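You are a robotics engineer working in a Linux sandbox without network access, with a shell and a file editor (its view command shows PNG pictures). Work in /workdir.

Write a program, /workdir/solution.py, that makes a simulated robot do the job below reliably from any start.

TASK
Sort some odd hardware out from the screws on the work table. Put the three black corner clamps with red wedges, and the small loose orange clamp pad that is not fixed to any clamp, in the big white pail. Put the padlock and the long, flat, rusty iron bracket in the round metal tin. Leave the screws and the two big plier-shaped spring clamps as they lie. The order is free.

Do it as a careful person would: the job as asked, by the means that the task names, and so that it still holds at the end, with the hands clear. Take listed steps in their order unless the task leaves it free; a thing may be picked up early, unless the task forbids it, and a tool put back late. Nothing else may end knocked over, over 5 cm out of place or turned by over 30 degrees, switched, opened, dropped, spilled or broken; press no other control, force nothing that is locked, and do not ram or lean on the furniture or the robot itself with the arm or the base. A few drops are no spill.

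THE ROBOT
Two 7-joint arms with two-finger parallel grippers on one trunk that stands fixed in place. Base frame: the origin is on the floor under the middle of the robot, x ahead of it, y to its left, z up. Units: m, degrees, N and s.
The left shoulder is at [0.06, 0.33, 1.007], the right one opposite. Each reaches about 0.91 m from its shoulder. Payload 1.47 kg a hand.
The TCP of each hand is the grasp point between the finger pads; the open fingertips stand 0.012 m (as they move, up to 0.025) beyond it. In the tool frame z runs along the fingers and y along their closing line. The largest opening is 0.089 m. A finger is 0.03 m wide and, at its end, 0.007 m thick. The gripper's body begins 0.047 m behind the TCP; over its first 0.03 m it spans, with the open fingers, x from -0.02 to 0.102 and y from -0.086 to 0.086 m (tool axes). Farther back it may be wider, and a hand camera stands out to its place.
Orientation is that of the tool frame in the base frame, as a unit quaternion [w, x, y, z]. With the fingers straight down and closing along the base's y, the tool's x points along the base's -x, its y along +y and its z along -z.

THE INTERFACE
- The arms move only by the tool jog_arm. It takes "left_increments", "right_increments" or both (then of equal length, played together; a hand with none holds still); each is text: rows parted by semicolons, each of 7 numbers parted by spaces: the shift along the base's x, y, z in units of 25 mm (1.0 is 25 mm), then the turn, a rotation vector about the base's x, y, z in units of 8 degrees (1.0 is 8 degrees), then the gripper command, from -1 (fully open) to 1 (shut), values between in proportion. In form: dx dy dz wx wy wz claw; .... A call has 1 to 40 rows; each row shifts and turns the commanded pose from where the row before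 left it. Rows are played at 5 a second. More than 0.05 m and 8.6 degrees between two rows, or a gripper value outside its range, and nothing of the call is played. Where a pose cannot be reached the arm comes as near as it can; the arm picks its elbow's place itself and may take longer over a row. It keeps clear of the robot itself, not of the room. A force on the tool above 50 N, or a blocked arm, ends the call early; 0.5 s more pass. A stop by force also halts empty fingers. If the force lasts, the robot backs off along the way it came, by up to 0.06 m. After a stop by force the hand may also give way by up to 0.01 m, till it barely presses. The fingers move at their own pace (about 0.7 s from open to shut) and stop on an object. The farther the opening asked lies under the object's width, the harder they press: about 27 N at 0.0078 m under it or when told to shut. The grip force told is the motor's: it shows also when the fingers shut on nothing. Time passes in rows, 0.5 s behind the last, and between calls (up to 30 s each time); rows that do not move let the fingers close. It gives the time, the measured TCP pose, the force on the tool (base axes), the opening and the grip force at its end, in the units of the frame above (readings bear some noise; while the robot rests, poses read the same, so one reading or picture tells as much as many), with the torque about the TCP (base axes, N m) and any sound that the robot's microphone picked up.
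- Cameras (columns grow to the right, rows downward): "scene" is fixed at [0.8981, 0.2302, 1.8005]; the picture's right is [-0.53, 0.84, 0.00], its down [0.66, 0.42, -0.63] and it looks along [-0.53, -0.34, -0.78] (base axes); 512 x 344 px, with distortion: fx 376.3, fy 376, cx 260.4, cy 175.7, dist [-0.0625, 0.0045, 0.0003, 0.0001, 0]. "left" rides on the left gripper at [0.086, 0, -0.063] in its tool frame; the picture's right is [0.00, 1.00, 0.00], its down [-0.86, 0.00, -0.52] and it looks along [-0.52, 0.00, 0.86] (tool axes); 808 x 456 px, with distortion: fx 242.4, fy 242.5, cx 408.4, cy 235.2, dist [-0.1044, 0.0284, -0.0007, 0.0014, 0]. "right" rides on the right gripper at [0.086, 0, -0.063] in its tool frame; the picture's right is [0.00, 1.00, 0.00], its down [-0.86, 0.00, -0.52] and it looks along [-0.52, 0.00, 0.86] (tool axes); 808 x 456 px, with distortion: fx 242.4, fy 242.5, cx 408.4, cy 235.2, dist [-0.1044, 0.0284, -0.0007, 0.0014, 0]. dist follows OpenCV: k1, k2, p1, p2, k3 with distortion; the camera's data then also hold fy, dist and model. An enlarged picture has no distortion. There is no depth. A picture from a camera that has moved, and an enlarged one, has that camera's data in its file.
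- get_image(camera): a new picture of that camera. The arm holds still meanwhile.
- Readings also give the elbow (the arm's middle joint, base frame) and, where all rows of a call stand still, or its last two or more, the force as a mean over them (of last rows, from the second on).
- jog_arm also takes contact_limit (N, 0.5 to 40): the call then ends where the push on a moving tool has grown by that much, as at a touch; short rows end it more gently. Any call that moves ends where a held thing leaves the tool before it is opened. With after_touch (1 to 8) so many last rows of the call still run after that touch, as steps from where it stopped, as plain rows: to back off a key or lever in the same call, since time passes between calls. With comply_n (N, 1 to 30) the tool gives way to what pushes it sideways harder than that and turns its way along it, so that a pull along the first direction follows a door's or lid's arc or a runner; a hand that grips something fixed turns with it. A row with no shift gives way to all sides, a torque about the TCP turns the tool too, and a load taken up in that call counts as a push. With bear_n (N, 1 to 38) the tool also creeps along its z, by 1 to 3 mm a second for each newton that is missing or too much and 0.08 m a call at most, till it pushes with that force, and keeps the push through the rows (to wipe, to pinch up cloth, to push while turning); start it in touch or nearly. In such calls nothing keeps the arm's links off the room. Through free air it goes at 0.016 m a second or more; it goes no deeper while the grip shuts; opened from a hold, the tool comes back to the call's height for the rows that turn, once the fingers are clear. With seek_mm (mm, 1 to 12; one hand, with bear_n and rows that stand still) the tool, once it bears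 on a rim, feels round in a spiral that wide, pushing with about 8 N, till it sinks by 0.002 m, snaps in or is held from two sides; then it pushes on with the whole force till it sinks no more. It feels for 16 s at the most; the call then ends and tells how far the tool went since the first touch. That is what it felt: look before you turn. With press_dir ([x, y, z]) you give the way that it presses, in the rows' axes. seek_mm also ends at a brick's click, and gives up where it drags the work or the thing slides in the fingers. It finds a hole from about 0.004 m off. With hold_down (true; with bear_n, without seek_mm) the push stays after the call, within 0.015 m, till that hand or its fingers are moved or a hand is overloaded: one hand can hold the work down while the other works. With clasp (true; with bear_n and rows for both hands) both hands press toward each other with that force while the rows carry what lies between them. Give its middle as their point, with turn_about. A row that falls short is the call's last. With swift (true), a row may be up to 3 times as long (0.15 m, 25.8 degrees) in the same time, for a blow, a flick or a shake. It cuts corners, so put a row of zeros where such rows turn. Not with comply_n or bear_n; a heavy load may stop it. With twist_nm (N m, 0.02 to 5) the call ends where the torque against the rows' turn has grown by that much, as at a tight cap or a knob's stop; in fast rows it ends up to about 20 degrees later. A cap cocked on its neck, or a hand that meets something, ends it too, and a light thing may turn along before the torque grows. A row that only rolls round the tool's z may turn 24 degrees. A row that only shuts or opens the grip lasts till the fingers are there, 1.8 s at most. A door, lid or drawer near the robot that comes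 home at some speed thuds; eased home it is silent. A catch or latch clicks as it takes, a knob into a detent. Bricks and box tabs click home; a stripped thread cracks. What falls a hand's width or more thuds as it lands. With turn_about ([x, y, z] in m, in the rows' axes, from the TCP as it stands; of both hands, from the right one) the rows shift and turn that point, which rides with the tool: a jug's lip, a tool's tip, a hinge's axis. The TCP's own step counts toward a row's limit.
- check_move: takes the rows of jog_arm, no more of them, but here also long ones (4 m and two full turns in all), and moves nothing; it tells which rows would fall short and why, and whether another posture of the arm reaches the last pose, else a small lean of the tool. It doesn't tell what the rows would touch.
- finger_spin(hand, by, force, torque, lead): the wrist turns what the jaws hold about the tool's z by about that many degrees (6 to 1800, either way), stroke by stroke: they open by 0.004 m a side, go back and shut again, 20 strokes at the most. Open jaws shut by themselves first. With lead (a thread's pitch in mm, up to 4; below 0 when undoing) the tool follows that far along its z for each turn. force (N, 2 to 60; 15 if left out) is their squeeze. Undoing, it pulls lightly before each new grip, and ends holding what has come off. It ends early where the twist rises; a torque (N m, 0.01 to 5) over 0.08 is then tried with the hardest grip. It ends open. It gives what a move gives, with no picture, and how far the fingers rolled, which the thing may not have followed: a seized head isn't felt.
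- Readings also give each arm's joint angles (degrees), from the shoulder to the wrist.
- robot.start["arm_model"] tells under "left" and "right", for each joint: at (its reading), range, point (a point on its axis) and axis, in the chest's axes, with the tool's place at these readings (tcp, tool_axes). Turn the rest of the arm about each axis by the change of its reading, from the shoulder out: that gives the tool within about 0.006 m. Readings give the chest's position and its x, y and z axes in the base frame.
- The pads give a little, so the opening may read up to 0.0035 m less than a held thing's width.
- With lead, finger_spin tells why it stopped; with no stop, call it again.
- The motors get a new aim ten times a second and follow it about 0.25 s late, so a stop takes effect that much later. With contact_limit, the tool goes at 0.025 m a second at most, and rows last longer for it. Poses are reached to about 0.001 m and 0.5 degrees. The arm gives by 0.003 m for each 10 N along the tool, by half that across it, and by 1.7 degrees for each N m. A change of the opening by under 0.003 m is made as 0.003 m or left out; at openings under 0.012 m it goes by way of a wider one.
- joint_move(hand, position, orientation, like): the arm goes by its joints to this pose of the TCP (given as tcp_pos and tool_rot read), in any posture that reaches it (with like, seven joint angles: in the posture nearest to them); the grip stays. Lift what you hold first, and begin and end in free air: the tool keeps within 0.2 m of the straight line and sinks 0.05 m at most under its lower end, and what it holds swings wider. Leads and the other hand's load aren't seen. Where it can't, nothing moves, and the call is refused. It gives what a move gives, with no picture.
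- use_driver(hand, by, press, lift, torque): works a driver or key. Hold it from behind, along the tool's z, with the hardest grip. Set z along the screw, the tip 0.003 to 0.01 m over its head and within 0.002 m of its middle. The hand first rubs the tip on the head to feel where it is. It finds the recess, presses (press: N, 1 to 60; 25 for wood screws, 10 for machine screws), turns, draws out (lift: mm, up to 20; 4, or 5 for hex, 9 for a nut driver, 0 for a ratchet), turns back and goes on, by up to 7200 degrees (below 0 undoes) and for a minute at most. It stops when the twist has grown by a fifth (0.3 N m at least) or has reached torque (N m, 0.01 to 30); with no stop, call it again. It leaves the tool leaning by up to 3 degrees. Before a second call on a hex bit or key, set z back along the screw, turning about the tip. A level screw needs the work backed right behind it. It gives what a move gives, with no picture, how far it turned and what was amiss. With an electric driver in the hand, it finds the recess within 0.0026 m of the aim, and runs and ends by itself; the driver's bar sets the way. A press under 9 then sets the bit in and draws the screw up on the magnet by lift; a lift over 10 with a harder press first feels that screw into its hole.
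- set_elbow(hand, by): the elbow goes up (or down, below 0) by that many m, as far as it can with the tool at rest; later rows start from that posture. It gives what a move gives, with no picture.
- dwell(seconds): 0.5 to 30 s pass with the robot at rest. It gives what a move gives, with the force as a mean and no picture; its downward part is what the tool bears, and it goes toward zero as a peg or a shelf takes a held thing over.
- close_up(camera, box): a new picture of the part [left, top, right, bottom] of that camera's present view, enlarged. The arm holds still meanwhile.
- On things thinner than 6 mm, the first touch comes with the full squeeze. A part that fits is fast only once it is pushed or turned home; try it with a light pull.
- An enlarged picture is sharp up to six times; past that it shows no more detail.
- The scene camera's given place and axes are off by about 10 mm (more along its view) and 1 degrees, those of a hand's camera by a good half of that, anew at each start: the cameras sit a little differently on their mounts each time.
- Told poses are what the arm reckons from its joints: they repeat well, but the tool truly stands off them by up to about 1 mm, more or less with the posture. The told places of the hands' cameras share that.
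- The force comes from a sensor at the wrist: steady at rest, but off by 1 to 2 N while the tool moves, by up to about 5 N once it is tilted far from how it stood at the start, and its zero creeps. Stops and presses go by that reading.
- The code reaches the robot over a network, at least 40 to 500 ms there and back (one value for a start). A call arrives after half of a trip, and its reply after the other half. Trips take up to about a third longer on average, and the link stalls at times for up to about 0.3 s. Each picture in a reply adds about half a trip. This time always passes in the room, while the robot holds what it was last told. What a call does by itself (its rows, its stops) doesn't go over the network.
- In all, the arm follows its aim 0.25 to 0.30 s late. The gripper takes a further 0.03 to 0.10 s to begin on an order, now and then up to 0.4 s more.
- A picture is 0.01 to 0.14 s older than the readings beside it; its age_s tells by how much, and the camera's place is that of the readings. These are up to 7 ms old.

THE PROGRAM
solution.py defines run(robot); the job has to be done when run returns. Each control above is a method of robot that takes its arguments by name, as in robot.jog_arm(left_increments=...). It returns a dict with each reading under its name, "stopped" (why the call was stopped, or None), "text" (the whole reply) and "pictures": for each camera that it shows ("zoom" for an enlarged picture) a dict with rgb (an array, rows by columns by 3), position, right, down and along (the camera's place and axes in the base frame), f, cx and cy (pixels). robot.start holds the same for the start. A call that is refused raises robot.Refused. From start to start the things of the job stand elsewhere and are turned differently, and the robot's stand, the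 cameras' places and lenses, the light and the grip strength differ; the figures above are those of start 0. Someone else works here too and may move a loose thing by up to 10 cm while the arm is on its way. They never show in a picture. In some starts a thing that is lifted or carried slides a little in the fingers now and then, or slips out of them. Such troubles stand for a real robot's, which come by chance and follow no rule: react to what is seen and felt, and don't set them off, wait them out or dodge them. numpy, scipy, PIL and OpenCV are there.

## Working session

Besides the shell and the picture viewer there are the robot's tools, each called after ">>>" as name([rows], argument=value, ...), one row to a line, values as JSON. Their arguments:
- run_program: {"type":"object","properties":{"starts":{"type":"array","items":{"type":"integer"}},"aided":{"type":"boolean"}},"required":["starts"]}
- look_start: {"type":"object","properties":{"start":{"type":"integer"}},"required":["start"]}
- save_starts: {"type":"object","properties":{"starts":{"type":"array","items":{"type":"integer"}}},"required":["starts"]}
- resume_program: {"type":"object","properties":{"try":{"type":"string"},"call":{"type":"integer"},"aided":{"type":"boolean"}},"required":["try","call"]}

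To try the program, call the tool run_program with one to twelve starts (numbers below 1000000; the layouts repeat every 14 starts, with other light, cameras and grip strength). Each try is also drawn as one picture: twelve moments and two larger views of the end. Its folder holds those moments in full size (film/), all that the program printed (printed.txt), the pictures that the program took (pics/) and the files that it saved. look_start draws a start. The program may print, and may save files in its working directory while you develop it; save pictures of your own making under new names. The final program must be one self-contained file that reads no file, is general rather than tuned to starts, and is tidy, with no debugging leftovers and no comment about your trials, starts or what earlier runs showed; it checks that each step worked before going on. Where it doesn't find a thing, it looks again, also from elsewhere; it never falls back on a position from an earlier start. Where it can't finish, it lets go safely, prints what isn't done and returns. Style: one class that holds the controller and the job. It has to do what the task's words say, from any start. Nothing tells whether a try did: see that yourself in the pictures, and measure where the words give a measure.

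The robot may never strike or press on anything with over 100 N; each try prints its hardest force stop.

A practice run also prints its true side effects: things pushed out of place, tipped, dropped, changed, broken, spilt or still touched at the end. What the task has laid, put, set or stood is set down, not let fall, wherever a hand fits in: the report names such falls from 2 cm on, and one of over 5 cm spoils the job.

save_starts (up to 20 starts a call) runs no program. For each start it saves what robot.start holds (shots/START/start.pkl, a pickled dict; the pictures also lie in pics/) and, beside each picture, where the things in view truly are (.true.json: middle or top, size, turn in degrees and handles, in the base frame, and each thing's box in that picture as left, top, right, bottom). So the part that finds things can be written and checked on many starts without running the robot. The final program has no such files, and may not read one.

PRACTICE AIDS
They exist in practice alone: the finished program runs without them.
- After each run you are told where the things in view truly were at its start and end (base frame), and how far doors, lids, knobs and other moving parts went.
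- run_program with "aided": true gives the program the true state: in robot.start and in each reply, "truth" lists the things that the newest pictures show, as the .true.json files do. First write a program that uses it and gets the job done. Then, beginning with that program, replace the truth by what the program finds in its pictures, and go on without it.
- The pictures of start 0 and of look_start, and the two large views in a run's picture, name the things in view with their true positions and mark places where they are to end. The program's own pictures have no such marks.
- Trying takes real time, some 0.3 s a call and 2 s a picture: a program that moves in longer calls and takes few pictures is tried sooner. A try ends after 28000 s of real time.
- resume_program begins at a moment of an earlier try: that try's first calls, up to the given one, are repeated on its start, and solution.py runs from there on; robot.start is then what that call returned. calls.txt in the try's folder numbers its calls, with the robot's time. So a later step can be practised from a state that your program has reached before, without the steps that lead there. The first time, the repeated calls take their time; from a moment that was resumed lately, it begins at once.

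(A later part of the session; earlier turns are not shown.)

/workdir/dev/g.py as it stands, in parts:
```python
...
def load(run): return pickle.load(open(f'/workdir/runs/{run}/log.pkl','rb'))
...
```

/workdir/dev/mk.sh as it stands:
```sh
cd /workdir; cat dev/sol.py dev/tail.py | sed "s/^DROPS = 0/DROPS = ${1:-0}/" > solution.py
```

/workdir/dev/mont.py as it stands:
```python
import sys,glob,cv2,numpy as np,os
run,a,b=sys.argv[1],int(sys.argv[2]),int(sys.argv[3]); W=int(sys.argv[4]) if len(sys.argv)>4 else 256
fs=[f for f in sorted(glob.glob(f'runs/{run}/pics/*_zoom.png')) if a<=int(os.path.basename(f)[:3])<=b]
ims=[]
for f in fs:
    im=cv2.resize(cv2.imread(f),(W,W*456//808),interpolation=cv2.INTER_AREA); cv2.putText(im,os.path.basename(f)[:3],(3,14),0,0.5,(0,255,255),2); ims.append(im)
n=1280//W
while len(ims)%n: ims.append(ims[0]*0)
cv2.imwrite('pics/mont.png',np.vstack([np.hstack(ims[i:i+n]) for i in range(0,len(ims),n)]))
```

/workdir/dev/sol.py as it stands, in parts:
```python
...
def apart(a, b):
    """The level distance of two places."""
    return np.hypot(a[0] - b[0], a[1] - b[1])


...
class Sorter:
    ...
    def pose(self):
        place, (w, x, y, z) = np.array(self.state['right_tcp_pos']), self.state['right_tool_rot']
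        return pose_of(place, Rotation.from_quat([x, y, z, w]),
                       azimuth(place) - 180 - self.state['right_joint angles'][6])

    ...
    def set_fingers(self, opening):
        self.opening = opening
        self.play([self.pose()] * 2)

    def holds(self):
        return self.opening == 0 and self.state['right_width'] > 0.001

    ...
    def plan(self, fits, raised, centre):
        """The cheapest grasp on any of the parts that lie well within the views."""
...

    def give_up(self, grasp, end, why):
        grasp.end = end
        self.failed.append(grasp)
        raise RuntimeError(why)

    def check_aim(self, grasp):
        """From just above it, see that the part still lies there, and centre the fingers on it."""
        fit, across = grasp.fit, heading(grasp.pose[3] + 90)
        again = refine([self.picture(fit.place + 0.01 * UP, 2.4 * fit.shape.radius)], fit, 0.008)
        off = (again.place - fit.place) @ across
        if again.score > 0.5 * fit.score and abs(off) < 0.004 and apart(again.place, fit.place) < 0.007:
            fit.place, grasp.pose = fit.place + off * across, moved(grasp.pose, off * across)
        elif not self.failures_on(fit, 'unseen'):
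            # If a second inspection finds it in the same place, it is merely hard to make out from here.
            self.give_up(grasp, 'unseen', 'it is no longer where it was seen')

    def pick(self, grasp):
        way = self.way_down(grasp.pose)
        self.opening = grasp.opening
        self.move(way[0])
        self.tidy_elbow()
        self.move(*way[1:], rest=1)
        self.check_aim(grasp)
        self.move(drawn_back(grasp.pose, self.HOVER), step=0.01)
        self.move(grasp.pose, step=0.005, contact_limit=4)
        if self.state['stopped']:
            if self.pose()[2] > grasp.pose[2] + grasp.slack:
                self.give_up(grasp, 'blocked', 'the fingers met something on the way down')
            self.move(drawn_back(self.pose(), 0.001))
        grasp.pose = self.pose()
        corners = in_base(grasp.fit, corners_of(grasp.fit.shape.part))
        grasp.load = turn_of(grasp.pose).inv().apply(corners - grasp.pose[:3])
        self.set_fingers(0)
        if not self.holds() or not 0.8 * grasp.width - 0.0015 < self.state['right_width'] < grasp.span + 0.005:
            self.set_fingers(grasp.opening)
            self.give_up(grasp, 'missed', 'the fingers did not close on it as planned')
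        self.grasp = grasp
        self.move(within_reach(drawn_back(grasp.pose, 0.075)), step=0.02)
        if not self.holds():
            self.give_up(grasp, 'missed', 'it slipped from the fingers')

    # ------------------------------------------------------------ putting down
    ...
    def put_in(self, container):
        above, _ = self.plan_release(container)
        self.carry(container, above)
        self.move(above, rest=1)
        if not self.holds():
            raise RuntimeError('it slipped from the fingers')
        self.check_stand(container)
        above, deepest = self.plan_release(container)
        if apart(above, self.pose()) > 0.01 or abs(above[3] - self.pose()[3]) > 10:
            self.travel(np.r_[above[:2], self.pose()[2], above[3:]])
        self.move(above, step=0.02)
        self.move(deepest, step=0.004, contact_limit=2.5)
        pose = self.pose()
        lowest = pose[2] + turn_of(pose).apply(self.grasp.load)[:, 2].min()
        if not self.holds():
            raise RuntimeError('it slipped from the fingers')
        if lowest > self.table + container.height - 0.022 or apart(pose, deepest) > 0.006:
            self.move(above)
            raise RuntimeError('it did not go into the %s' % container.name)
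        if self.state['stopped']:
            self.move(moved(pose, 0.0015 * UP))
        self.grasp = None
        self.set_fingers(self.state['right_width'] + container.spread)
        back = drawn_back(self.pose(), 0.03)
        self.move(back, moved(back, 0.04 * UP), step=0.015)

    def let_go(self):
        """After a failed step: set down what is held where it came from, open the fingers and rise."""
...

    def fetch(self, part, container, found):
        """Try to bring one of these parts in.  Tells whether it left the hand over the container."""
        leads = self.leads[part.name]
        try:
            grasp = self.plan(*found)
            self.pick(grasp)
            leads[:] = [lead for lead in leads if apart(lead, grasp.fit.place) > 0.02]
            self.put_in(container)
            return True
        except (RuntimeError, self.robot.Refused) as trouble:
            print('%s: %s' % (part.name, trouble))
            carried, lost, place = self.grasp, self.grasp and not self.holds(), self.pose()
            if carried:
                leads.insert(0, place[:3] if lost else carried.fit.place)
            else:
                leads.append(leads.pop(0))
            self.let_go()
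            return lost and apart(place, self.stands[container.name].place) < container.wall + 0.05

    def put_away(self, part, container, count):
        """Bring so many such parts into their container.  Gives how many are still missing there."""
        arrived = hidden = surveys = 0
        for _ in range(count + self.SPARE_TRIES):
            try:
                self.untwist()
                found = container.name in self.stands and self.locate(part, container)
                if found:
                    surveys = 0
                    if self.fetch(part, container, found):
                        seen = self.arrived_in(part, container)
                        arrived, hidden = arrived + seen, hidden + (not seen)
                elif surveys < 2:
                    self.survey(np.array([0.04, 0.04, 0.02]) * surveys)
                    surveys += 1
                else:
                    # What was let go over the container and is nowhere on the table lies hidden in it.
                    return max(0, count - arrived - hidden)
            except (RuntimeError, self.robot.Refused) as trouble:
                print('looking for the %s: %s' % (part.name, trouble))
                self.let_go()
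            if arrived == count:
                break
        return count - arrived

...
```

```bash
cd /workdir; python3 - <<'E'
s=open('dev/sol.py').read()
def R(a,b):
    global s
    assert s.count(a)==1,a
    s=s.replace(a,b)
R('''    def give_up(self, grasp, end, why):
        grasp.end = end
        self.failed.append(grasp)
        raise RuntimeError(why)
''','''    def note_failure(self, grasp, end):
        grasp.end = end
        self.failed.append(grasp)
''')
R("""            self.give_up(grasp, 'unseen', 'it is no longer where it was seen')
""","""            self.note_failure(grasp, 'unseen')
            raise RuntimeError('it is no longer where it was seen')
""")
R("""                self.give_up(grasp, 'blocked', 'the fingers met something on the way down')
""","""                self.note_failure(grasp, 'blocked')
                raise RuntimeError('the fingers met something on the way down')
""")
R("""            self.give_up(grasp, 'missed', 'the fingers did not close on it as planned')
""","""            self.note_failure(grasp, 'missed')
            raise RuntimeError('the fingers did not close on it as planned')
""")
R("""            self.give_up(grasp, 'missed', 'it slipped from the fingers')
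""","""            raise RuntimeError('it slipped from the fingers')
""")
a=s.index("    def fetch(self"); b=s.index("    def put_away")
s=s[:a]+'''    def fetch(self, part, container, found):
        """Try to bring one of these parts in.  Tells whether it left the hand over the container."""
        leads, lifted = self.leads[part.name], False
        try:
            grasp = self.plan(*found)
            self.pick(grasp)
            lifted = True
            leads[:] = [lead for lead in leads if apart(lead, grasp.fit.place) > 0.02]
            self.put_in(container)
            return True
        except (RuntimeError, self.robot.Refused) as trouble:
            print('%s: %s' % (part.name, trouble))
        place = self.pose()[:3]
        if self.grasp:
            self.set_fingers(0)  # fingers that have just lost their load are still closing
            leads.insert(0, self.grasp.fit.place if self.holds() else place)
            if not self.holds():
                self.note_failure(self.grasp, 'missed')
        else:
            leads[:] = leads[1:] + leads[:1]
        gone = lifted and not self.holds()
        self.let_go()
        return gone and apart(place, self.stands[container.name].place) < container.wall + 0.05

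'''+s[b:]
open('dev/sol.py','w').write(s)
E
grep -n give_up dev/sol.py; awk 'length>120' dev/sol.py; python3 -m pyflakes dev/sol.py 2>&1 | head; cp dev/sol.py solution.py; python3 -c "import solution"; rm -rf __pycache__
```

```text
python3.13: No module named pyflakes
```

>>> run_program(starts=[104,105,106,107])

```text
start 104: the program ran to its end; ended at 327 s after 163 calls; force stops 0; side effects: none; picture: runs/022_start104/film.png
truly, at the start (base frame, m): padlock middle [0.637, -0.247, 0.809], turned -107.0 degrees; sorting tin middle [0.417, -0.12, 0.829], turned -90.0 degrees; corner clamp middle [0.577, -0.145, 0.817], turned 178.0 degrees; white pail middle [0.432, 0.19, 0.9], turned -90.0 degrees; corner clamp middle [0.594, -0.088, 0.817], turned 108.0 degrees; corner clamp middle [0.644, -0.059, 0.817], turned -60.0 degrees; orange clamp pad middle [0.399, -0.257, 0.807], turned 85.0 degrees; rusty iron bracket middle [0.463, 0.021, 0.806], turned -168.0 degrees; tuck tab middle [0.418, 0.31, 0.884], turned to 70.0 degrees (shut 5.0, open 100.0)
truly, at the end (base frame, m): padlock middle [0.416, -0.121, 0.812], turned -86.0 degrees; sorting tin middle [0.414, -0.121, 0.829], turned -88.0 degrees; corner clamp middle [0.397, 0.196, 0.841], turned -59.0 degrees; white pail middle [0.431, 0.191, 0.9], turned -89.0 degrees; corner clamp middle [0.442, 0.209, 0.834], turned 117.0 degrees; corner clamp middle [0.451, 0.168, 0.826], turned -142.0 degrees; orange clamp pad middle [0.397, 0.229, 0.81], turned -133.0 degrees; rusty iron bracket middle [0.41, -0.116, 0.842], turned -25.0 degrees; clamp handle middle [0.492, -0.221, 0.81], turned to -0.0 degrees (shut 0.0, open 46.0); spring clamp middle [0.52, -0.189, 0.811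], turned -41.0 degrees; spring clamp middle [0.494, -0.06, 0.81], turned 102.0 degrees; clamp handle middle [0.535, -0.052, 0.81], turned to -0.0 degrees (shut 0.0, open 46.0); handwritten cutting list middle [0.54, -0.276, 0.802], its own corners [[0.488, -0.223, 0.814], [0.483, -0.323, 0.814], [0.617, -0.33, 0.799], [0.623, -0.231, 0.8]], 91% lying open; stained paper scrap middle [0.591, -0.196, 0.801], its own corners [[0.585, -0.165, 0.801], [0.561, -0.208, 0.8], [0.596, -0.228, 0.8], [0.62, -0.184, 0.8]], 100% lying open; shelf peg middle [0.594, 0.007, 0.805], turned -140.0 degrees; tied bag of sawdust middle [0.658, -0.167, 0.819]
truly, parts that move: tuck tab turns from 5 (shut) to 100 (open) degrees: 70 at the start, 70 to 72 on the way, 70 at the end; tuck tab turns from 5 (shut) to 100 (open) degrees: 72 at the start, 72 to 72 on the way, 72 at the end; tuck tab turns from 5 (shut) to 100 (open) degrees: 68 at the start, 68 to 68 on the way, 68 at the end; tuck tab turns from 5 (shut) to 100 (open) degrees: 30 at the start, 30 to 30 on the way, 30 at the end; paint-stained carton lid turns from 0 (shut) to 200 (open) degrees: 150 at the start, 150 to 150 on the way, 150 at the end; clamp handle turns from 0 (shut) to 46 (open) degrees: -0 at the start, -0 to -0 on the way, -0 at the end; red clamp wedge slides from 0 (shut) to 20 (open) mm: -0 at the start, -0 to -0 on the way, -0 at the end; clamp handle turns from 0 (shut) to 46 (open) degrees: -0 at the start, -0 to -0 on the way, -0 at the end
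all sorted

start 105: the program ran to its end; ended at 338 s after 165 calls; force stops 0; side effects: none; picture: runs/022_start105/film.png
truly, at the start (base frame, m): padlock middle [0.702, -0.364, 0.808], turned 178.0 degrees; sorting tin middle [0.467, -0.22, 0.829], turned -90.0 degrees; corner clamp middle [0.627, -0.245, 0.817], turned 178.0 degrees; white pail middle [0.482, 0.09, 0.9], turned -90.0 degrees; corner clamp middle [0.644, -0.188, 0.817], turned 108.0 degrees; corner clamp middle [0.694, -0.159, 0.817], turned -60.0 degrees; orange clamp pad middle [0.451, -0.351, 0.807], turned -100.0 degrees; rusty iron bracket middle [0.513, -0.079, 0.806], turned -168.0 degrees; tuck tab middle [0.468, 0.21, 0.884], turned to 70.0 degrees (shut 5.0, open 100.0); small carton lid middle [0.494, 0.221, 0.87], turned to 158.0 degrees (shut 0.0, open 200.0); side flap middle [0.434, 0.273, 0.865], turned to 72.0 degrees (shut 0.0, open 200.0); side flap middle [0.557, 0.195, 0.872], turned to 112.0 degrees (shut 0.0, open 200.0)
truly, at the end (base frame, m): padlock middle [0.469, -0.22, 0.812], turned -168.0 degrees; sorting tin middle [0.468, -0.219, 0.829], turned -90.0 degrees; corner clamp middle [0.483, 0.124, 0.834], turned -174.0 degrees; white pail middle [0.484, 0.09, 0.9], turned -91.0 degrees; corner clamp middle [0.488, 0.059, 0.852], turned 5.0 degrees; corner clamp middle [0.492, 0.077, 0.821], turned 152.0 degrees; orange clamp pad middle [0.445, 0.104, 0.811], turned -15.0 degrees; rusty iron bracket middle [0.464, -0.216, 0.841], turned -28.0 degrees; clamp handle middle [0.542, -0.32, 0.81], turned to -0.0 degrees (shut 0.0, open 46.0); spring clamp middle [0.544, -0.16, 0.81], turned 102.0 degrees; spring clamp middle [0.57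, -0.289, 0.811], turned -41.0 degrees; clamp handle middle [0.585, -0.151, 0.81], turned to -0.0 degrees (shut 0.0, open 46.0); handwritten cutting list middle [0.59, -0.376, 0.802], its own corners [[0.538, -0.323, 0.814], [0.532, -0.423, 0.814], [0.667, -0.43, 0.799], [0.673, -0.331, 0.8]], 91% lying open; stained paper scrap middle [0.641, -0.296, 0.801], its own corners [[0.635, -0.264, 0.801], [0.611, -0.308, 0.8], [0.646, -0.328, 0.8], [0.67, -0.284, 0.8]], 100% lying open; red clamp wedge middle [0.499, 0.058, 0.855], slid to -0.0 (shut 0.0, open 0.02); shelf peg middle [0.644, -0.093, 0.805], turned -140.0 degrees
truly, parts that move: tuck tab turns from 5 (shut) to 100 (open) degrees: 70 at the start, 68 to 70 on the way, 70 at the end; small carton lid turns from 0 (shut) to 200 (open) degrees: 158 at the start, 158 to 158 on the way, 158 at the end; side flap turns from 0 (shut) to 200 (open) degrees: 72 at the start, 72 to 72 on the way, 72 at the end; side flap turns from 0 (shut) to 200 (open) degrees: 112 at the start, 112 to 112 on the way, 112 at the end; green door curtain turns from -1 (shut) to 80 (open) degrees: 0.7 at the start, 0.7 to 0.7 on the way, 0.7 at the end; clamp handle turns from 0 (shut) to 46 (open) degrees: -0 at the start, -0 to -0 on the way, -0 at the end; red clamp wedge slides from 0 (shut) to 20 (open) mm: -0 at the start, -0 to -0 on the way, -0 at the end; clamp handle turns from 0 (shut) to 46 (open) degrees: -0 at the start, -0 to -0 on the way, -0 at the end
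all sorted

start 106: the program ran to its end; ended at 824 s after 394 calls; force stops 0; side effects: none; picture: runs/022_start106/film.png
truly, at the start (base frame, m): padlock middle [0.636, -0.338, 0.809], turned -128.0 degrees; sorting tin middle [0.417, -0.22, 0.829], turned -90.0 degrees; corner clamp middle [0.577, -0.245, 0.817], turned 178.0 degrees; white pail middle [0.432, 0.09, 0.9], turned -90.0 degrees; corner clamp middle [0.594, -0.188, 0.817], turned 108.0 degrees; corner clamp middle [0.644, -0.159, 0.817], turned -60.0 degrees; orange clamp pad middle [0.419, -0.15, 0.807], turned -74.0 degrees; rusty iron bracket middle [0.463, -0.079, 0.806], turned -168.0 degrees; tuck tab middle [0.418, 0.21, 0.884], turned to 70.0 degrees (shut 5.0, open 100.0); small carton lid middle [0.444, 0.221, 0.87], turned to 158.0 degrees (shut 0.0, open 200.0); side flap middle [0.507, 0.195, 0.872], turned to 112.0 degrees (shut 0.0, open 200.0); side flap middle [0.384, 0.273, 0.865], turned to 72.0 degrees (shut 0.0, open 200.0); side flap middle [0.466, 0.291, 0.866], turned to 152.0 degrees (shut 0.0, open 200.0); tuck tab middle [0.334, 0.349, 0.887], turned to 72.0 degrees (shut 5.0, open 100.0); paint-stained carton lid middle [0.359, 0.332, 0.867], turned to 150.0 degrees (shut 0.0, open 200.0); small carton middle [0.489, 0.24, 0.83], turned 113.0 degrees
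truly, at the end (base frame, m): padlock middle [0.416, -0.221, 0.812], turned -109.0 degrees; sorting tin middle [0.416, -0.221, 0.829], turned -90.0 degrees; corner clamp middle [0.44, 0.102, 0.834], turned 146.0 degrees; white pail middle [0.433, 0.092, 0.9], turned -91.0 degrees; corner clamp middle [0.416, 0.12, 0.873], turned -168.0 degrees; corner clamp middle [0.42, 0.06, 0.834], turned -18.0 degrees; orange clamp pad middle [0.471, 0.07, 0.81], turned 84.0 degrees; rusty iron bracket middle [0.463, -0.079, 0.806], turned -168.0 degrees; spring clamp middle [0.494, -0.16, 0.81], turned 102.0 degrees; 3 x 12 mm zinc screw middle [0.4, -0.01, 0.802], turned -90.0 degrees; 20 mm nail middle [0.45, -0.01, 0.801], turned -90.0 degrees; clamp handle middle [0.535, -0.152, 0.81], turned to -0.0 degrees (shut 0.0, open 46.0); red clamp wedge middle [0.426, 0.055, 0.827], slid to -0.0 (shut 0.0, open 0.02); red clamp wedge middle [0.408, 0.121, 0.865], slid to -0.0 (shut 0.0, open 0.02); 2.5 x 12 mm zinc screw middle [0.558, -0.053, 0.802], turned -90.0 degrees; 50 mm yellow wall plug middle [0.577, -0.063, 0.804], turned -138.0 degrees
truly, parts that move: tuck tab turns from 5 (shut) to 100 (open) degrees: 70 at the start, 70 to 70 on the way, 70 at the end; small carton lid turns from 0 (shut) to 200 (open) degrees: 158 at the start, 158 to 158 on the way, 158 at the end; side flap turns from 0 (shut) to 200 (open) degrees: 112 at the start, 112 to 112 on the way, 112 at the end; side flap turns from 0 (shut) to 200 (open) degrees: 72 at the start, 72 to 72 on the way, 72 at the end; side flap turns from 0 (shut) to 200 (open) degrees: 152 at the start, 152 to 152 on the way, 152 at the end; tuck tab turns from 5 (shut) to 100 (open) degrees: 72 at the start, 72 to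 72 on the way, 72 at the end; paint-stained carton lid turns from 0 (shut) to 200 (open) degrees: 150 at the start, 150 to 150 on the way, 150 at the end; tuck tab turns from 5 (shut) to 100 (open) degrees: 68 at the start, 68 to 68 on the way, 68 at the end
not done: 1 x iron bracket missing in the metal tin

start 107: the program ran to its end; ended at 331 s after 162 calls; force stops 0; side effects: none; picture: runs/022_start107/film.png
truly, at the start (base frame, m): padlock middle [0.686, -0.296, 0.808], turned 64.0 degrees; sorting tin middle [0.467, -0.17, 0.829], turned -90.0 degrees; corner clamp middle [0.627, -0.195, 0.817], turned 178.0 degrees; white pail middle [0.482, 0.14, 0.9], turned -90.0 degrees; corner clamp middle [0.644, -0.138, 0.817], turned 108.0 degrees; corner clamp middle [0.694, -0.109, 0.817], turned -60.0 degrees; orange clamp pad middle [0.449, -0.322, 0.807], turned 101.0 degrees; rusty iron bracket middle [0.461, -0.064, 0.806], turned 26.0 degrees; tuck tab middle [0.468, 0.26, 0.884], turned to 70.0 degrees (shut 5.0, open 100.0)
truly, at the end (base frame, m): padlock middle [0.462, -0.169, 0.812], turned 82.0 degrees; sorting tin middle [0.467, -0.17, 0.829], turned -90.0 degrees; corner clamp middle [0.482, 0.114, 0.842], turned -17.0 degrees; white pail middle [0.484, 0.144, 0.9], turned -91.0 degrees; corner clamp middle [0.513, 0.159, 0.834], turned -74.0 degrees; corner clamp middle [0.462, 0.147, 0.842], turned 48.0 degrees; orange clamp pad middle [0.527, 0.116, 0.811], turned 105.0 degrees; rusty iron bracket middle [0.459, -0.172, 0.847], turned 10.0 degrees; clamp handle middle [0.542, -0.27, 0.81], turned to -0.0 degrees (shut 0.0, open 46.0); spring clamp middle [0.544, -0.11, 0.81], turned 102.0 degrees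; spring clamp middle [0.57, -0.239, 0.811], turned -41.0 degrees; clamp handle middle [0.585, -0.101, 0.81], turned to -0.0 degrees (shut 0.0, open 46.0); handwritten cutting list middle [0.59, -0.326, 0.802], its own corners [[0.538, -0.273, 0.814], [0.533, -0.373, 0.814], [0.667, -0.38, 0.799], [0.673, -0.281, 0.8]], 91% lying open; stained paper scrap middle [0.641, -0.246, 0.801], its own corners [[0.635, -0.214, 0.801], [0.611, -0.258, 0.8], [0.646, -0.278, 0.8], [0.67, -0.234, 0.8]], 100% lying open; red clamp wedge middle [0.484, 0.114, 0.853], slid to -0.0 (shut 0.0, open 0.02); shelf peg middle [0.644, -0.043, 0.805], turned -140.0 degrees
truly, parts that move: tuck tab turns from 5 (shut) to 100 (open) degrees: 70 at the start, 68 to 70 on the way, 70 at the end; tuck tab turns from 5 (shut) to 100 (open) degrees: 68 at the start, 68 to 68 on the way, 68 at the end; tuck tab turns from 5 (shut) to 100 (open) degrees: 72 at the start, 72 to 72 on the way, 72 at the end; green door curtain turns from -1 (shut) to 80 (open) degrees: 0.7 at the start, 0.7 to 0.7 on the way, 0.7 at the end; clamp handle turns from 0 (shut) to 46 (open) degrees: -0 at the start, -0 to -0 on the way, -0 at the end; red clamp wedge slides from 0 (shut) to 20 (open) mm: -0 at the start, -0 to -0 on the way, -0 at the end; clamp handle turns from 0 (shut) to 46 (open) degrees: -0 at the start, -0 to -0 on the way, -0 at the end; side flap turns from 0 (shut) to 200 (open) degrees: 112 at the start, 112 to 112 on the way, 112 at the end
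all sorted
```

```bash
cd /workdir; ls runs/022_start106/pics | grep zoom.png | cut -c1-3 | tr '\n' ' '; python3 dev/mont.py 022_start106 150 260 256
```

```text
005 008 010 013 015 018 020 023 025 029 033 043 052 054 057 059 063 073 082 084 086 090 093 103 111 114 116 118 122 131 139 142 144 146 148 151 154 156 160 162 164 166 168 171 173 176 178 180 182 184 186 190 197 205 207 209 212 215 217 219 221 223 225 227 230 232 234 236 238 240 243 245 247 249 251 253 256 258 261 263 265 269 272 274 277 279 281 284 286 288 290 292 294 296 299 301 303 306 308 310 312 315 317 319 321 323 325 327 330 332 335 337 339 342 345 348 351 354 356 358 360 362 364 366 369 371 373 375 377 380 382 384 386 389 391 393 396 398 401 403 405 407 410 412 414 416 418 420 423 426 428 430 433 435 438 440 
```

View /workdir/pics/mont.png

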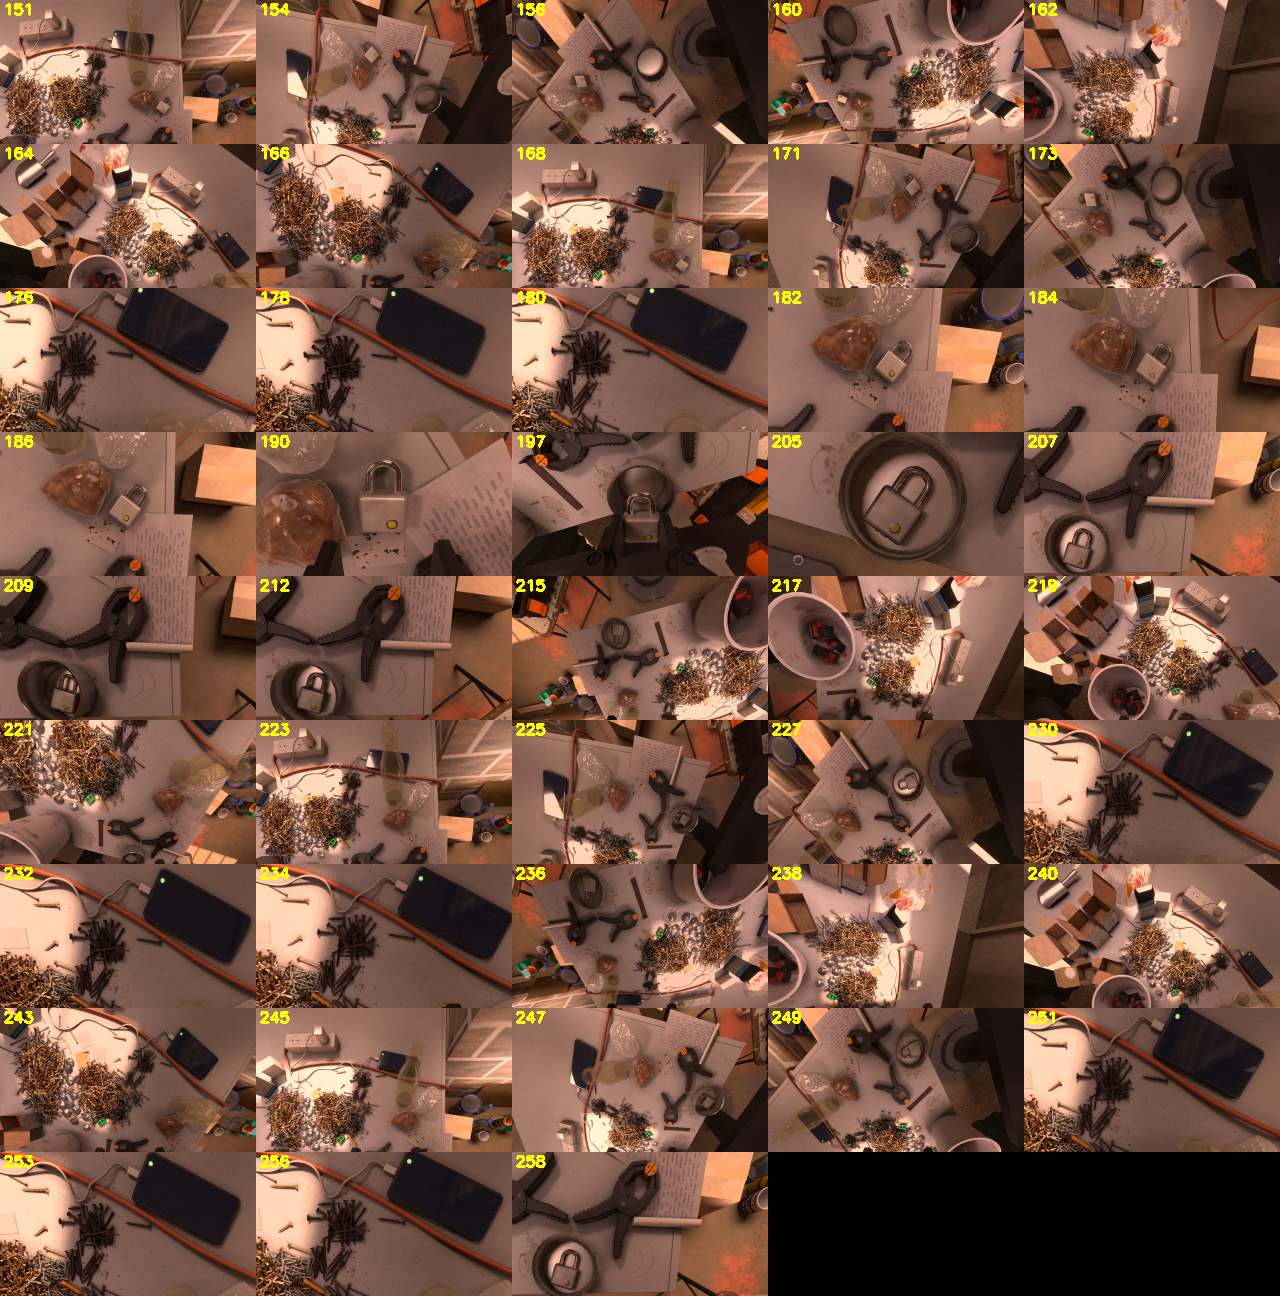

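>>> save_starts(starts=[106,200,201,202,203,204,205,206,207,208,209,210,211,212,213,214,215,216,217,218])

```text
shots/106: start.pkl, pics/000_scene.true.json, pics/000_right.true.json, pics/000_left.true.json
shots/200: start.pkl, pics/000_scene.true.json, pics/000_right.true.json, pics/000_left.true.json
shots/201: start.pkl, pics/000_scene.true.json, pics/000_right.true.json, pics/000_left.true.json
shots/202: start.pkl, pics/000_scene.true.json, pics/000_right.true.json, pics/000_left.true.json
shots/203: start.pkl, pics/000_scene.true.json, pics/000_right.true.json, pics/000_left.true.json
shots/204: start.pkl, pics/000_scene.true.json, pics/000_right.true.json, pics/000_left.true.json
shots/205: start.pkl, pics/000_scene.true.json, pics/000_right.true.json, pics/000_left.true.json
shots/206: start.pkl, pics/000_scene.true.json, pics/000_right.true.json, pics/000_left.true.json
shots/207: start.pkl, pics/000_scene.true.json, pics/000_right.true.json, pics/000_left.true.json
shots/208: start.pkl, pics/000_scene.true.json, pics/000_right.true.json, pics/000_left.true.json
shots/209: start.pkl, pics/000_scene.true.json, pics/000_right.true.json, pics/000_left.true.json
shots/210: start.pkl, pics/000_scene.true.json, pics/000_right.true.json, pics/000_left.true.json
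shots/211: start.pkl, pics/000_scene.true.json, pics/000_right.true.json, pics/000_left.true.json
shots/212: start.pkl, pics/000_scene.true.json, pics/000_right.true.json, pics/000_left.true.json
shots/213: start.pkl, pics/000_scene.true.json, pics/000_right.true.json, pics/000_left.true.json
shots/214: start.pkl, pics/000_scene.true.json, pics/000_right.true.json, pics/000_left.true.json
shots/215: start.pkl, pics/000_scene.true.json, pics/000_right.true.json, pics/000_left.true.json
shots/216: start.pkl, pics/000_scene.true.json, pics/000_right.true.json, pics/000_left.true.json
shots/217: start.pkl, pics/000_scene.true.json, pics/000_right.true.json, pics/000_left.true.json
shots/218: start.pkl, pics/000_scene.true.json, pics/000_right.true.json, pics/000_left.true.json
```

>>> save_starts(starts=[219,220,221,222,223,224,225,226,227,228,229,230,231,232,233,234,235,236,237,238])

```text
shots/219: start.pkl, pics/000_scene.true.json, pics/000_right.true.json, pics/000_left.true.json
shots/220: start.pkl, pics/000_scene.true.json, pics/000_right.true.json, pics/000_left.true.json
shots/221: start.pkl, pics/000_scene.true.json, pics/000_right.true.json, pics/000_left.true.json
shots/222: start.pkl, pics/000_scene.true.json, pics/000_right.true.json, pics/000_left.true.json
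shots/223: start.pkl, pics/000_scene.true.json, pics/000_right.true.json, pics/000_left.true.json
shots/224: start.pkl, pics/000_scene.true.json, pics/000_right.true.json, pics/000_left.true.json
shots/225: start.pkl, pics/000_scene.true.json, pics/000_right.true.json, pics/000_left.true.json
shots/226: start.pkl, pics/000_scene.true.json, pics/000_right.true.json, pics/000_left.true.json
shots/227: start.pkl, pics/000_scene.true.json, pics/000_right.true.json, pics/000_left.true.json
shots/228: start.pkl, pics/000_scene.true.json, pics/000_right.true.json, pics/000_left.true.json
shots/229: start.pkl, pics/000_scene.true.json, pics/000_right.true.json, pics/000_left.true.json
shots/230: start.pkl, pics/000_scene.true.json, pics/000_right.true.json, pics/000_left.true.json
shots/231: start.pkl, pics/000_scene.true.json, pics/000_right.true.json, pics/000_left.true.json
shots/232: start.pkl, pics/000_scene.true.json, pics/000_right.true.json, pics/000_left.true.json
shots/233: start.pkl, pics/000_scene.true.json, pics/000_right.true.json, pics/000_left.true.json
shots/234: start.pkl, pics/000_scene.true.json, pics/000_right.true.json, pics/000_left.true.json
shots/235: start.pkl, pics/000_scene.true.json, pics/000_right.true.json, pics/000_left.true.json
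shots/236: start.pkl, pics/000_scene.true.json, pics/000_right.true.json, pics/000_left.true.json
shots/237: start.pkl, pics/000_scene.true.json, pics/000_right.true.json, pics/000_left.true.json
shots/238: start.pkl, pics/000_scene.true.json, pics/000_right.true.json, pics/000_left.true.json
```

>>> save_starts(starts=[239,240,241,242,243,244,245,246,247,248,249,250,251,252,253,254,255,256,257,258])

```text
shots/239: start.pkl, pics/000_scene.true.json, pics/000_right.true.json, pics/000_left.true.json
shots/240: start.pkl, pics/000_scene.true.json, pics/000_right.true.json, pics/000_left.true.json
shots/241: start.pkl, pics/000_scene.true.json, pics/000_right.true.json, pics/000_left.true.json
shots/242: start.pkl, pics/000_scene.true.json, pics/000_right.true.json, pics/000_left.true.json
shots/243: start.pkl, pics/000_scene.true.json, pics/000_right.true.json, pics/000_left.true.json
shots/244: start.pkl, pics/000_scene.true.json, pics/000_right.true.json, pics/000_left.true.json
shots/245: start.pkl, pics/000_scene.true.json, pics/000_right.true.json, pics/000_left.true.json
shots/246: start.pkl, pics/000_scene.true.json, pics/000_right.true.json, pics/000_left.true.json
shots/247: start.pkl, pics/000_scene.true.json, pics/000_right.true.json, pics/000_left.true.json
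shots/248: start.pkl, pics/000_scene.true.json, pics/000_right.true.json, pics/000_left.true.json
shots/249: start.pkl, pics/000_scene.true.json, pics/000_right.true.json, pics/000_left.true.json
shots/250: start.pkl, pics/000_scene.true.json, pics/000_right.true.json, pics/000_left.true.json
shots/251: start.pkl, pics/000_scene.true.json, pics/000_right.true.json, pics/000_left.true.json
shots/252: start.pkl, pics/000_scene.true.json, pics/000_right.true.json, pics/000_left.true.json
shots/253: start.pkl, pics/000_scene.true.json, pics/000_right.true.json, pics/000_left.true.json
shots/254: start.pkl, pics/000_scene.true.json, pics/000_right.true.json, pics/000_left.true.json
shots/255: start.pkl, pics/000_scene.true.json, pics/000_right.true.json, pics/000_left.true.json
shots/256: start.pkl, pics/000_scene.true.json, pics/000_right.true.json, pics/000_left.true.json
shots/257: start.pkl, pics/000_scene.true.json, pics/000_right.true.json, pics/000_left.true.json
shots/258: start.pkl, pics/000_scene.true.json, pics/000_right.true.json, pics/000_left.true.json
```

```bash
cd /workdir; cat > dev/e11.py <<'E'
import pickle,glob,cv2,numpy as np,os
S=sorted(int(os.path.basename(d)) for d in glob.glob('shots/*'))
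ims=[]
for s in S:
    d=pickle.load(open(f'shots/{s}/start.pkl','rb')); im=d['pictures']['right']['rgb'][20:200,280:530]
    im=cv2.resize(im[...,::-1],(128,92),interpolation=cv2.INTER_AREA); cv2.putText(im,str(s),(2,12),0,0.42,(0,255,255),1); ims.append(im)
while len(ims)%10: ims.append(ims[0]*0)
cv2.imwrite('pics/mont.png',np.vstack([np.hstack(ims[i:i+10]) for i in range(0,len(ims),10)]))
E
python3 dev/e11.py
```

```text
(no output)
```

View /workdir/pics/mont.png

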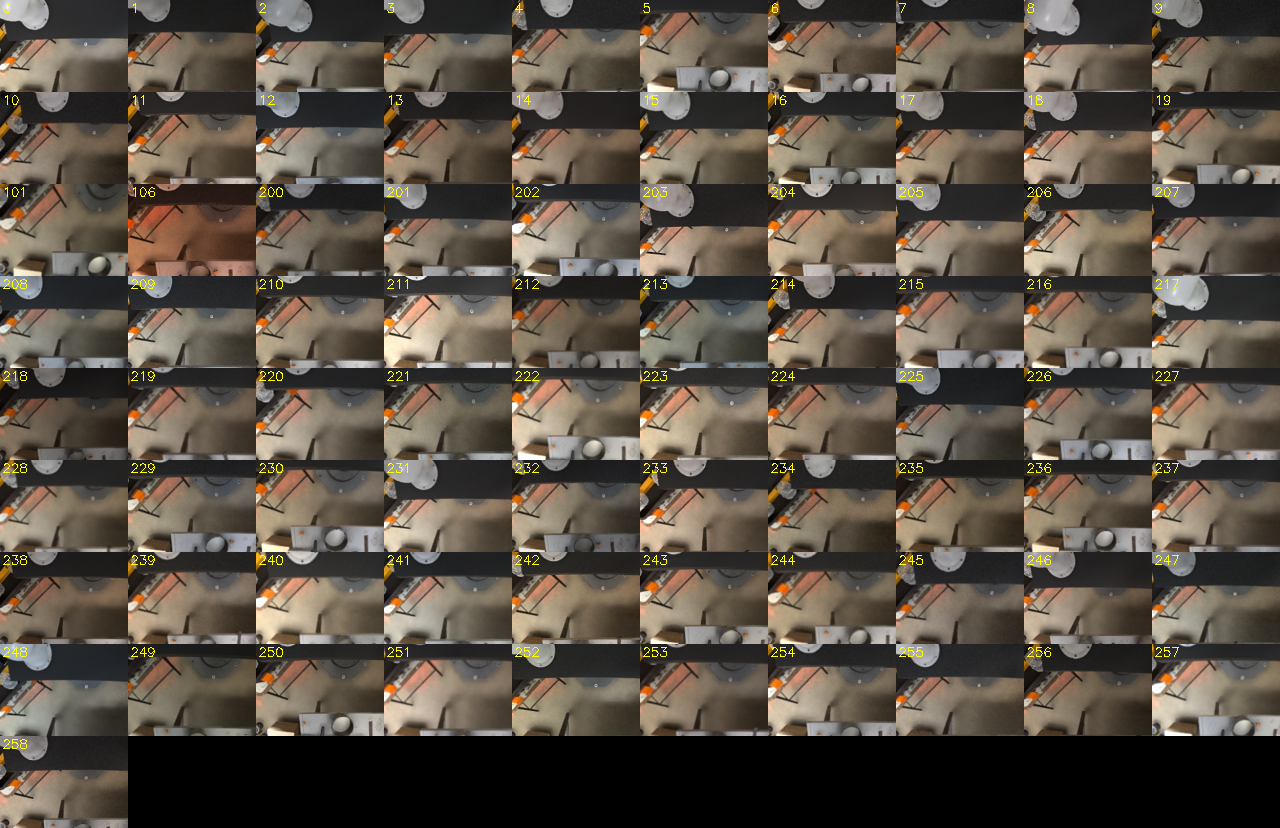

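```bash
cd /workdir; cat > dev/e12.py <<'E'
import pickle,glob,cv2,numpy as np,os,sys
sys.path.insert(0,'dev')
S=sorted(int(os.path.basename(d)) for d in glob.glob('shots/*'))
R=[]
for s in S:
    d=pickle.load(open(f'shots/{s}/start.pkl','rb')); p=d['pictures']['right']; im=p['rgb'].astype('f4')
    # floor patch by geometry
    A=np.array([p[k] for k in('right','down','along')]).T
    tr=__import__('json').load(open(f'shots/{s}/pics/000_right.true.json'))
    def px(P):
        q=(np.array(P)-p['position'])@A; r=q[:2]/q[2]; return (np.array([p['cx'],p['cy']])+p['f']*r*(1+p['dist'][0]*r@r)).astype(int)
    u,v=px([0.55,-0.45,0.0]); patch=im[v-8:v+8,u-8:u+8].reshape(-1,3); c=np.median(patch,0)
    g=cv2.cvtColor(im,cv2.COLOR_RGB2GRAY); hp=np.abs(cv2.Laplacian(g,-1)); mid=(g>50)&(g<150)
    noise=np.median(hp[mid])
    g1=cv2.GaussianBlur(g,(0,0),0.6); g2=cv2.GaussianBlur(g,(0,0),2)
    m=lambda a:np.hypot(cv2.Sobel(a,-1,1,0),cv2.Sobel(a,-1,0,1))
    m1,m2=m(g1),m(g2); k=m2>np.percentile(m2,98); sharp=np.median(m1[k]/m2[k])
    R.append((s,c[0]/c[1],c[2]/c[1],c[1],noise,sharp,np.mean(g),p['f']))
R=np.array(R)
for i,n in enumerate(['R/G','B/G','floor','noise','sharp','mean','f'],1):
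    o=R[np.argsort(R[:,i])]; print(n,'low',[(int(r[0]),round(float(r[i]),2)) for r in o[:4]],'med %.2f'%np.median(R[:,i]),'high',[(int(r[0]),round(float(r[i]),2)) for r in o[-4:]])
E
python3 dev/e12.py; sed -n 1,60p dev/e7.py; sed -n 1,40p dev/g.py
```

```text
R/G low [(213, 0.98), (248, 0.98), (208, 1.0), (247, 1.02)] med 1.08 high [(13, 1.13), (244, 1.13), (224, 1.14), (106, 1.51)]
B/G low [(106, 0.72), (235, 0.82), (244, 0.83), (11, 0.83)] med 0.88 high [(225, 0.94), (248, 0.96), (230, 0.98), (5, 1.01)]
floor low [(218, 89.0), (106, 97.0), (212, 107.0), (6, 107.0)] med 141.00 high [(251, 178.0), (222, 178.0), (231, 182.0), (211, 211.0)]
noise low [(227, 1.96), (228, 2.0), (251, 2.05), (215, 2.11)] med 3.51 high [(6, 5.79), (258, 5.82), (9, 6.09), (4, 6.14)]
sharp low [(212, 1.48), (219, 1.49), (228, 1.49), (253, 1.49)] med 1.62 high [(203, 1.76), (252, 1.78), (206, 1.8), (211, 1.81)]
mean low [(218, 75.56), (249, 87.85), (1, 88.06), (9, 88.07)] med 107.82 high [(223, 126.34), (240, 129.84), (222, 132.13), (211, 147.57)]
f low [(0, 242.4), (1, 242.4), (2, 242.4), (3, 242.4)] med 242.40 high [(255, 242.4), (256, 242.4), (257, 242.4), (258, 242.4)]
# regression: fits and plans of the logged part in each distinct inspection
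from g import *
TRUE = {'corner clamp': 'corner clamp', 'loose clamp pad': 'orange clamp pad', 'padlock': 'padlock', 'iron bracket': 'rusty iron bracket'}
for run in sys.argv[1:]:
    L=load(run); s=sorter(L); done=[]
    for k in inspections(L):
        if k+2>=len(L) or L[k+2]['tag']!='inspect' or L[k+1]['tag']!='inspect': continue
        part,cont=PARTS[L[k]['part']]
        ts=[t for t in L[k+2]['truth'] if t['name']==TRUE[part.name]]
        key=(part.name,np.round(L[k+2]['pic']['position'][:2],1).tolist(),sorted((np.round(np.array(t['centre'])/0.03).tolist(),t['tilt']) for t in ts))
        if key in done: continue
        done.append(key); t0=time.time()
        views,c=inspect(s,L,k); fits=fits_of(s,views,c,part,cont); t1=time.time(); txt=''
        for f in fits:
            t=min(ts,key=lambda t:S.apart(t['centre'],f.place)) if ts else dict(centre=[0,0,0],tilt=-1)
            txt+=' %.2f%s e%.0f t%d/%d'%(f.score,'' if any(x is f.shape for x in s.shapes[part.name]) else 'F',1000*S.apart(f.place,t['centre']),np.degrees(f.shape.tip.magnitude()),t['tilt'])
        try:
            g=s.plan(fits,s.raised,c) if fits else None
            if g: txt+=' | %.1f w%.0f o%.0f lean %s tip %.0f'%(g.cost,g.width*1e3,g.opening*1e3,g.pose[4:].round(),1e3*(g.pose[2]-s.table-S.fingertip(g.width)))
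        except RuntimeError as e: txt+=' | '+str(e)
        print(run[4:],k,part.name[-5:],'n%d'%sum(S.apart(t['centre'],c)<0.075 for t in ts),txt,'%.0f+%.0fs'%(t1-t0,time.time()-t1),flush=True)
"""helpers for logs of the new format"""
import sys,pickle,time; sys.path.insert(0,'/workdir/dev')
import numpy as np, cv2
import sol as S
np.set_printoptions(precision=3,suppress=True,linewidth=200)
class R0:
    start=pickle.load(open('/workdir/shots/0/start.pkl','rb'))
    class Refused(Exception): pass
PARTS={p.name:(p,c) for p,c,_ in S.JOB}
def load(run): return pickle.load(open(f'/workdir/runs/{run}/log.pkl','rb'))
def view(e,mount=None):
    p=dict(e['pic']); p['rgb']=cv2.imdecode(p['rgb'],1); return S.make_view(p,e['mount'] if mount is None else mount)
_s=None
def sorter(L):
    """a Sorter after the first survey"""
    s=S.Sorter(R0); n=len(S.Sorter.SURVEY); s.mount=L[n]['mount']; s.table=L[n]['table']; s.overview=[1]; s.inland=np.array([.65,-.15,.8])
    it=iter([view(e,s.mount) for e in L[:n]]); s.look_from=lambda *a,**k: next(it); s.survey(); return s
def inspections(L):
    k=0; out=[]
    while k<len(L):
        if L[k]['tag']=='inspect': out.append(k); k+=3
        else: k+=1
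    return out
def inspect(s,L,k):
    it=iter([view(e) for e in L[k:k+3]]); s.look_from=lambda *a,**k: next(it)
    v=view(L[k+2]); c=np.r_[v.place[:2],s.table]
    return s.inspect(c),c
def fits_of(s,views,c,part,cont): s.raised=S.raised_points(views,s.table); return s.parts_in(views,s.raised,part,cont,c)
def draw(s,views,c,fits,grasps=(),half=0.08,step=0.00025,level=0.008):
    corner=c-np.array([half,half,-level]); n=int(2*half/step)
    im=S.warp(views[-1].rgb,S.homography(views[-1],corner,step),(n,n)); raw=im.copy()
    px=lambda p:(int((p[1]-corner[1])/step),int((p[0]-corner[0])/step))
    for p in S.thinned(S.raised_points(views,s.table)):
        h=min(1,(p[2]-s.table)/0.04); cv2.circle(im,px(p),2,tuple(int(x) for x in cv2.applyColorMap(np.uint8([[255*h]]),cv2.COLORMAP_JET)[0,0][::-1]),-1)
    for f in fits:
        for solid,_ in f.shape.part.solids:
            cv2.polylines(im,[cv2.convexHull(np.array([px(p) for p in S.in_base(f,solid)]))],True,(255,255,255),1)
    for g in grasps:
        T=S.turn_of(g.pose)
        for b in S.hand_boxes(g.opening,g.width)[[0,6]]:
```

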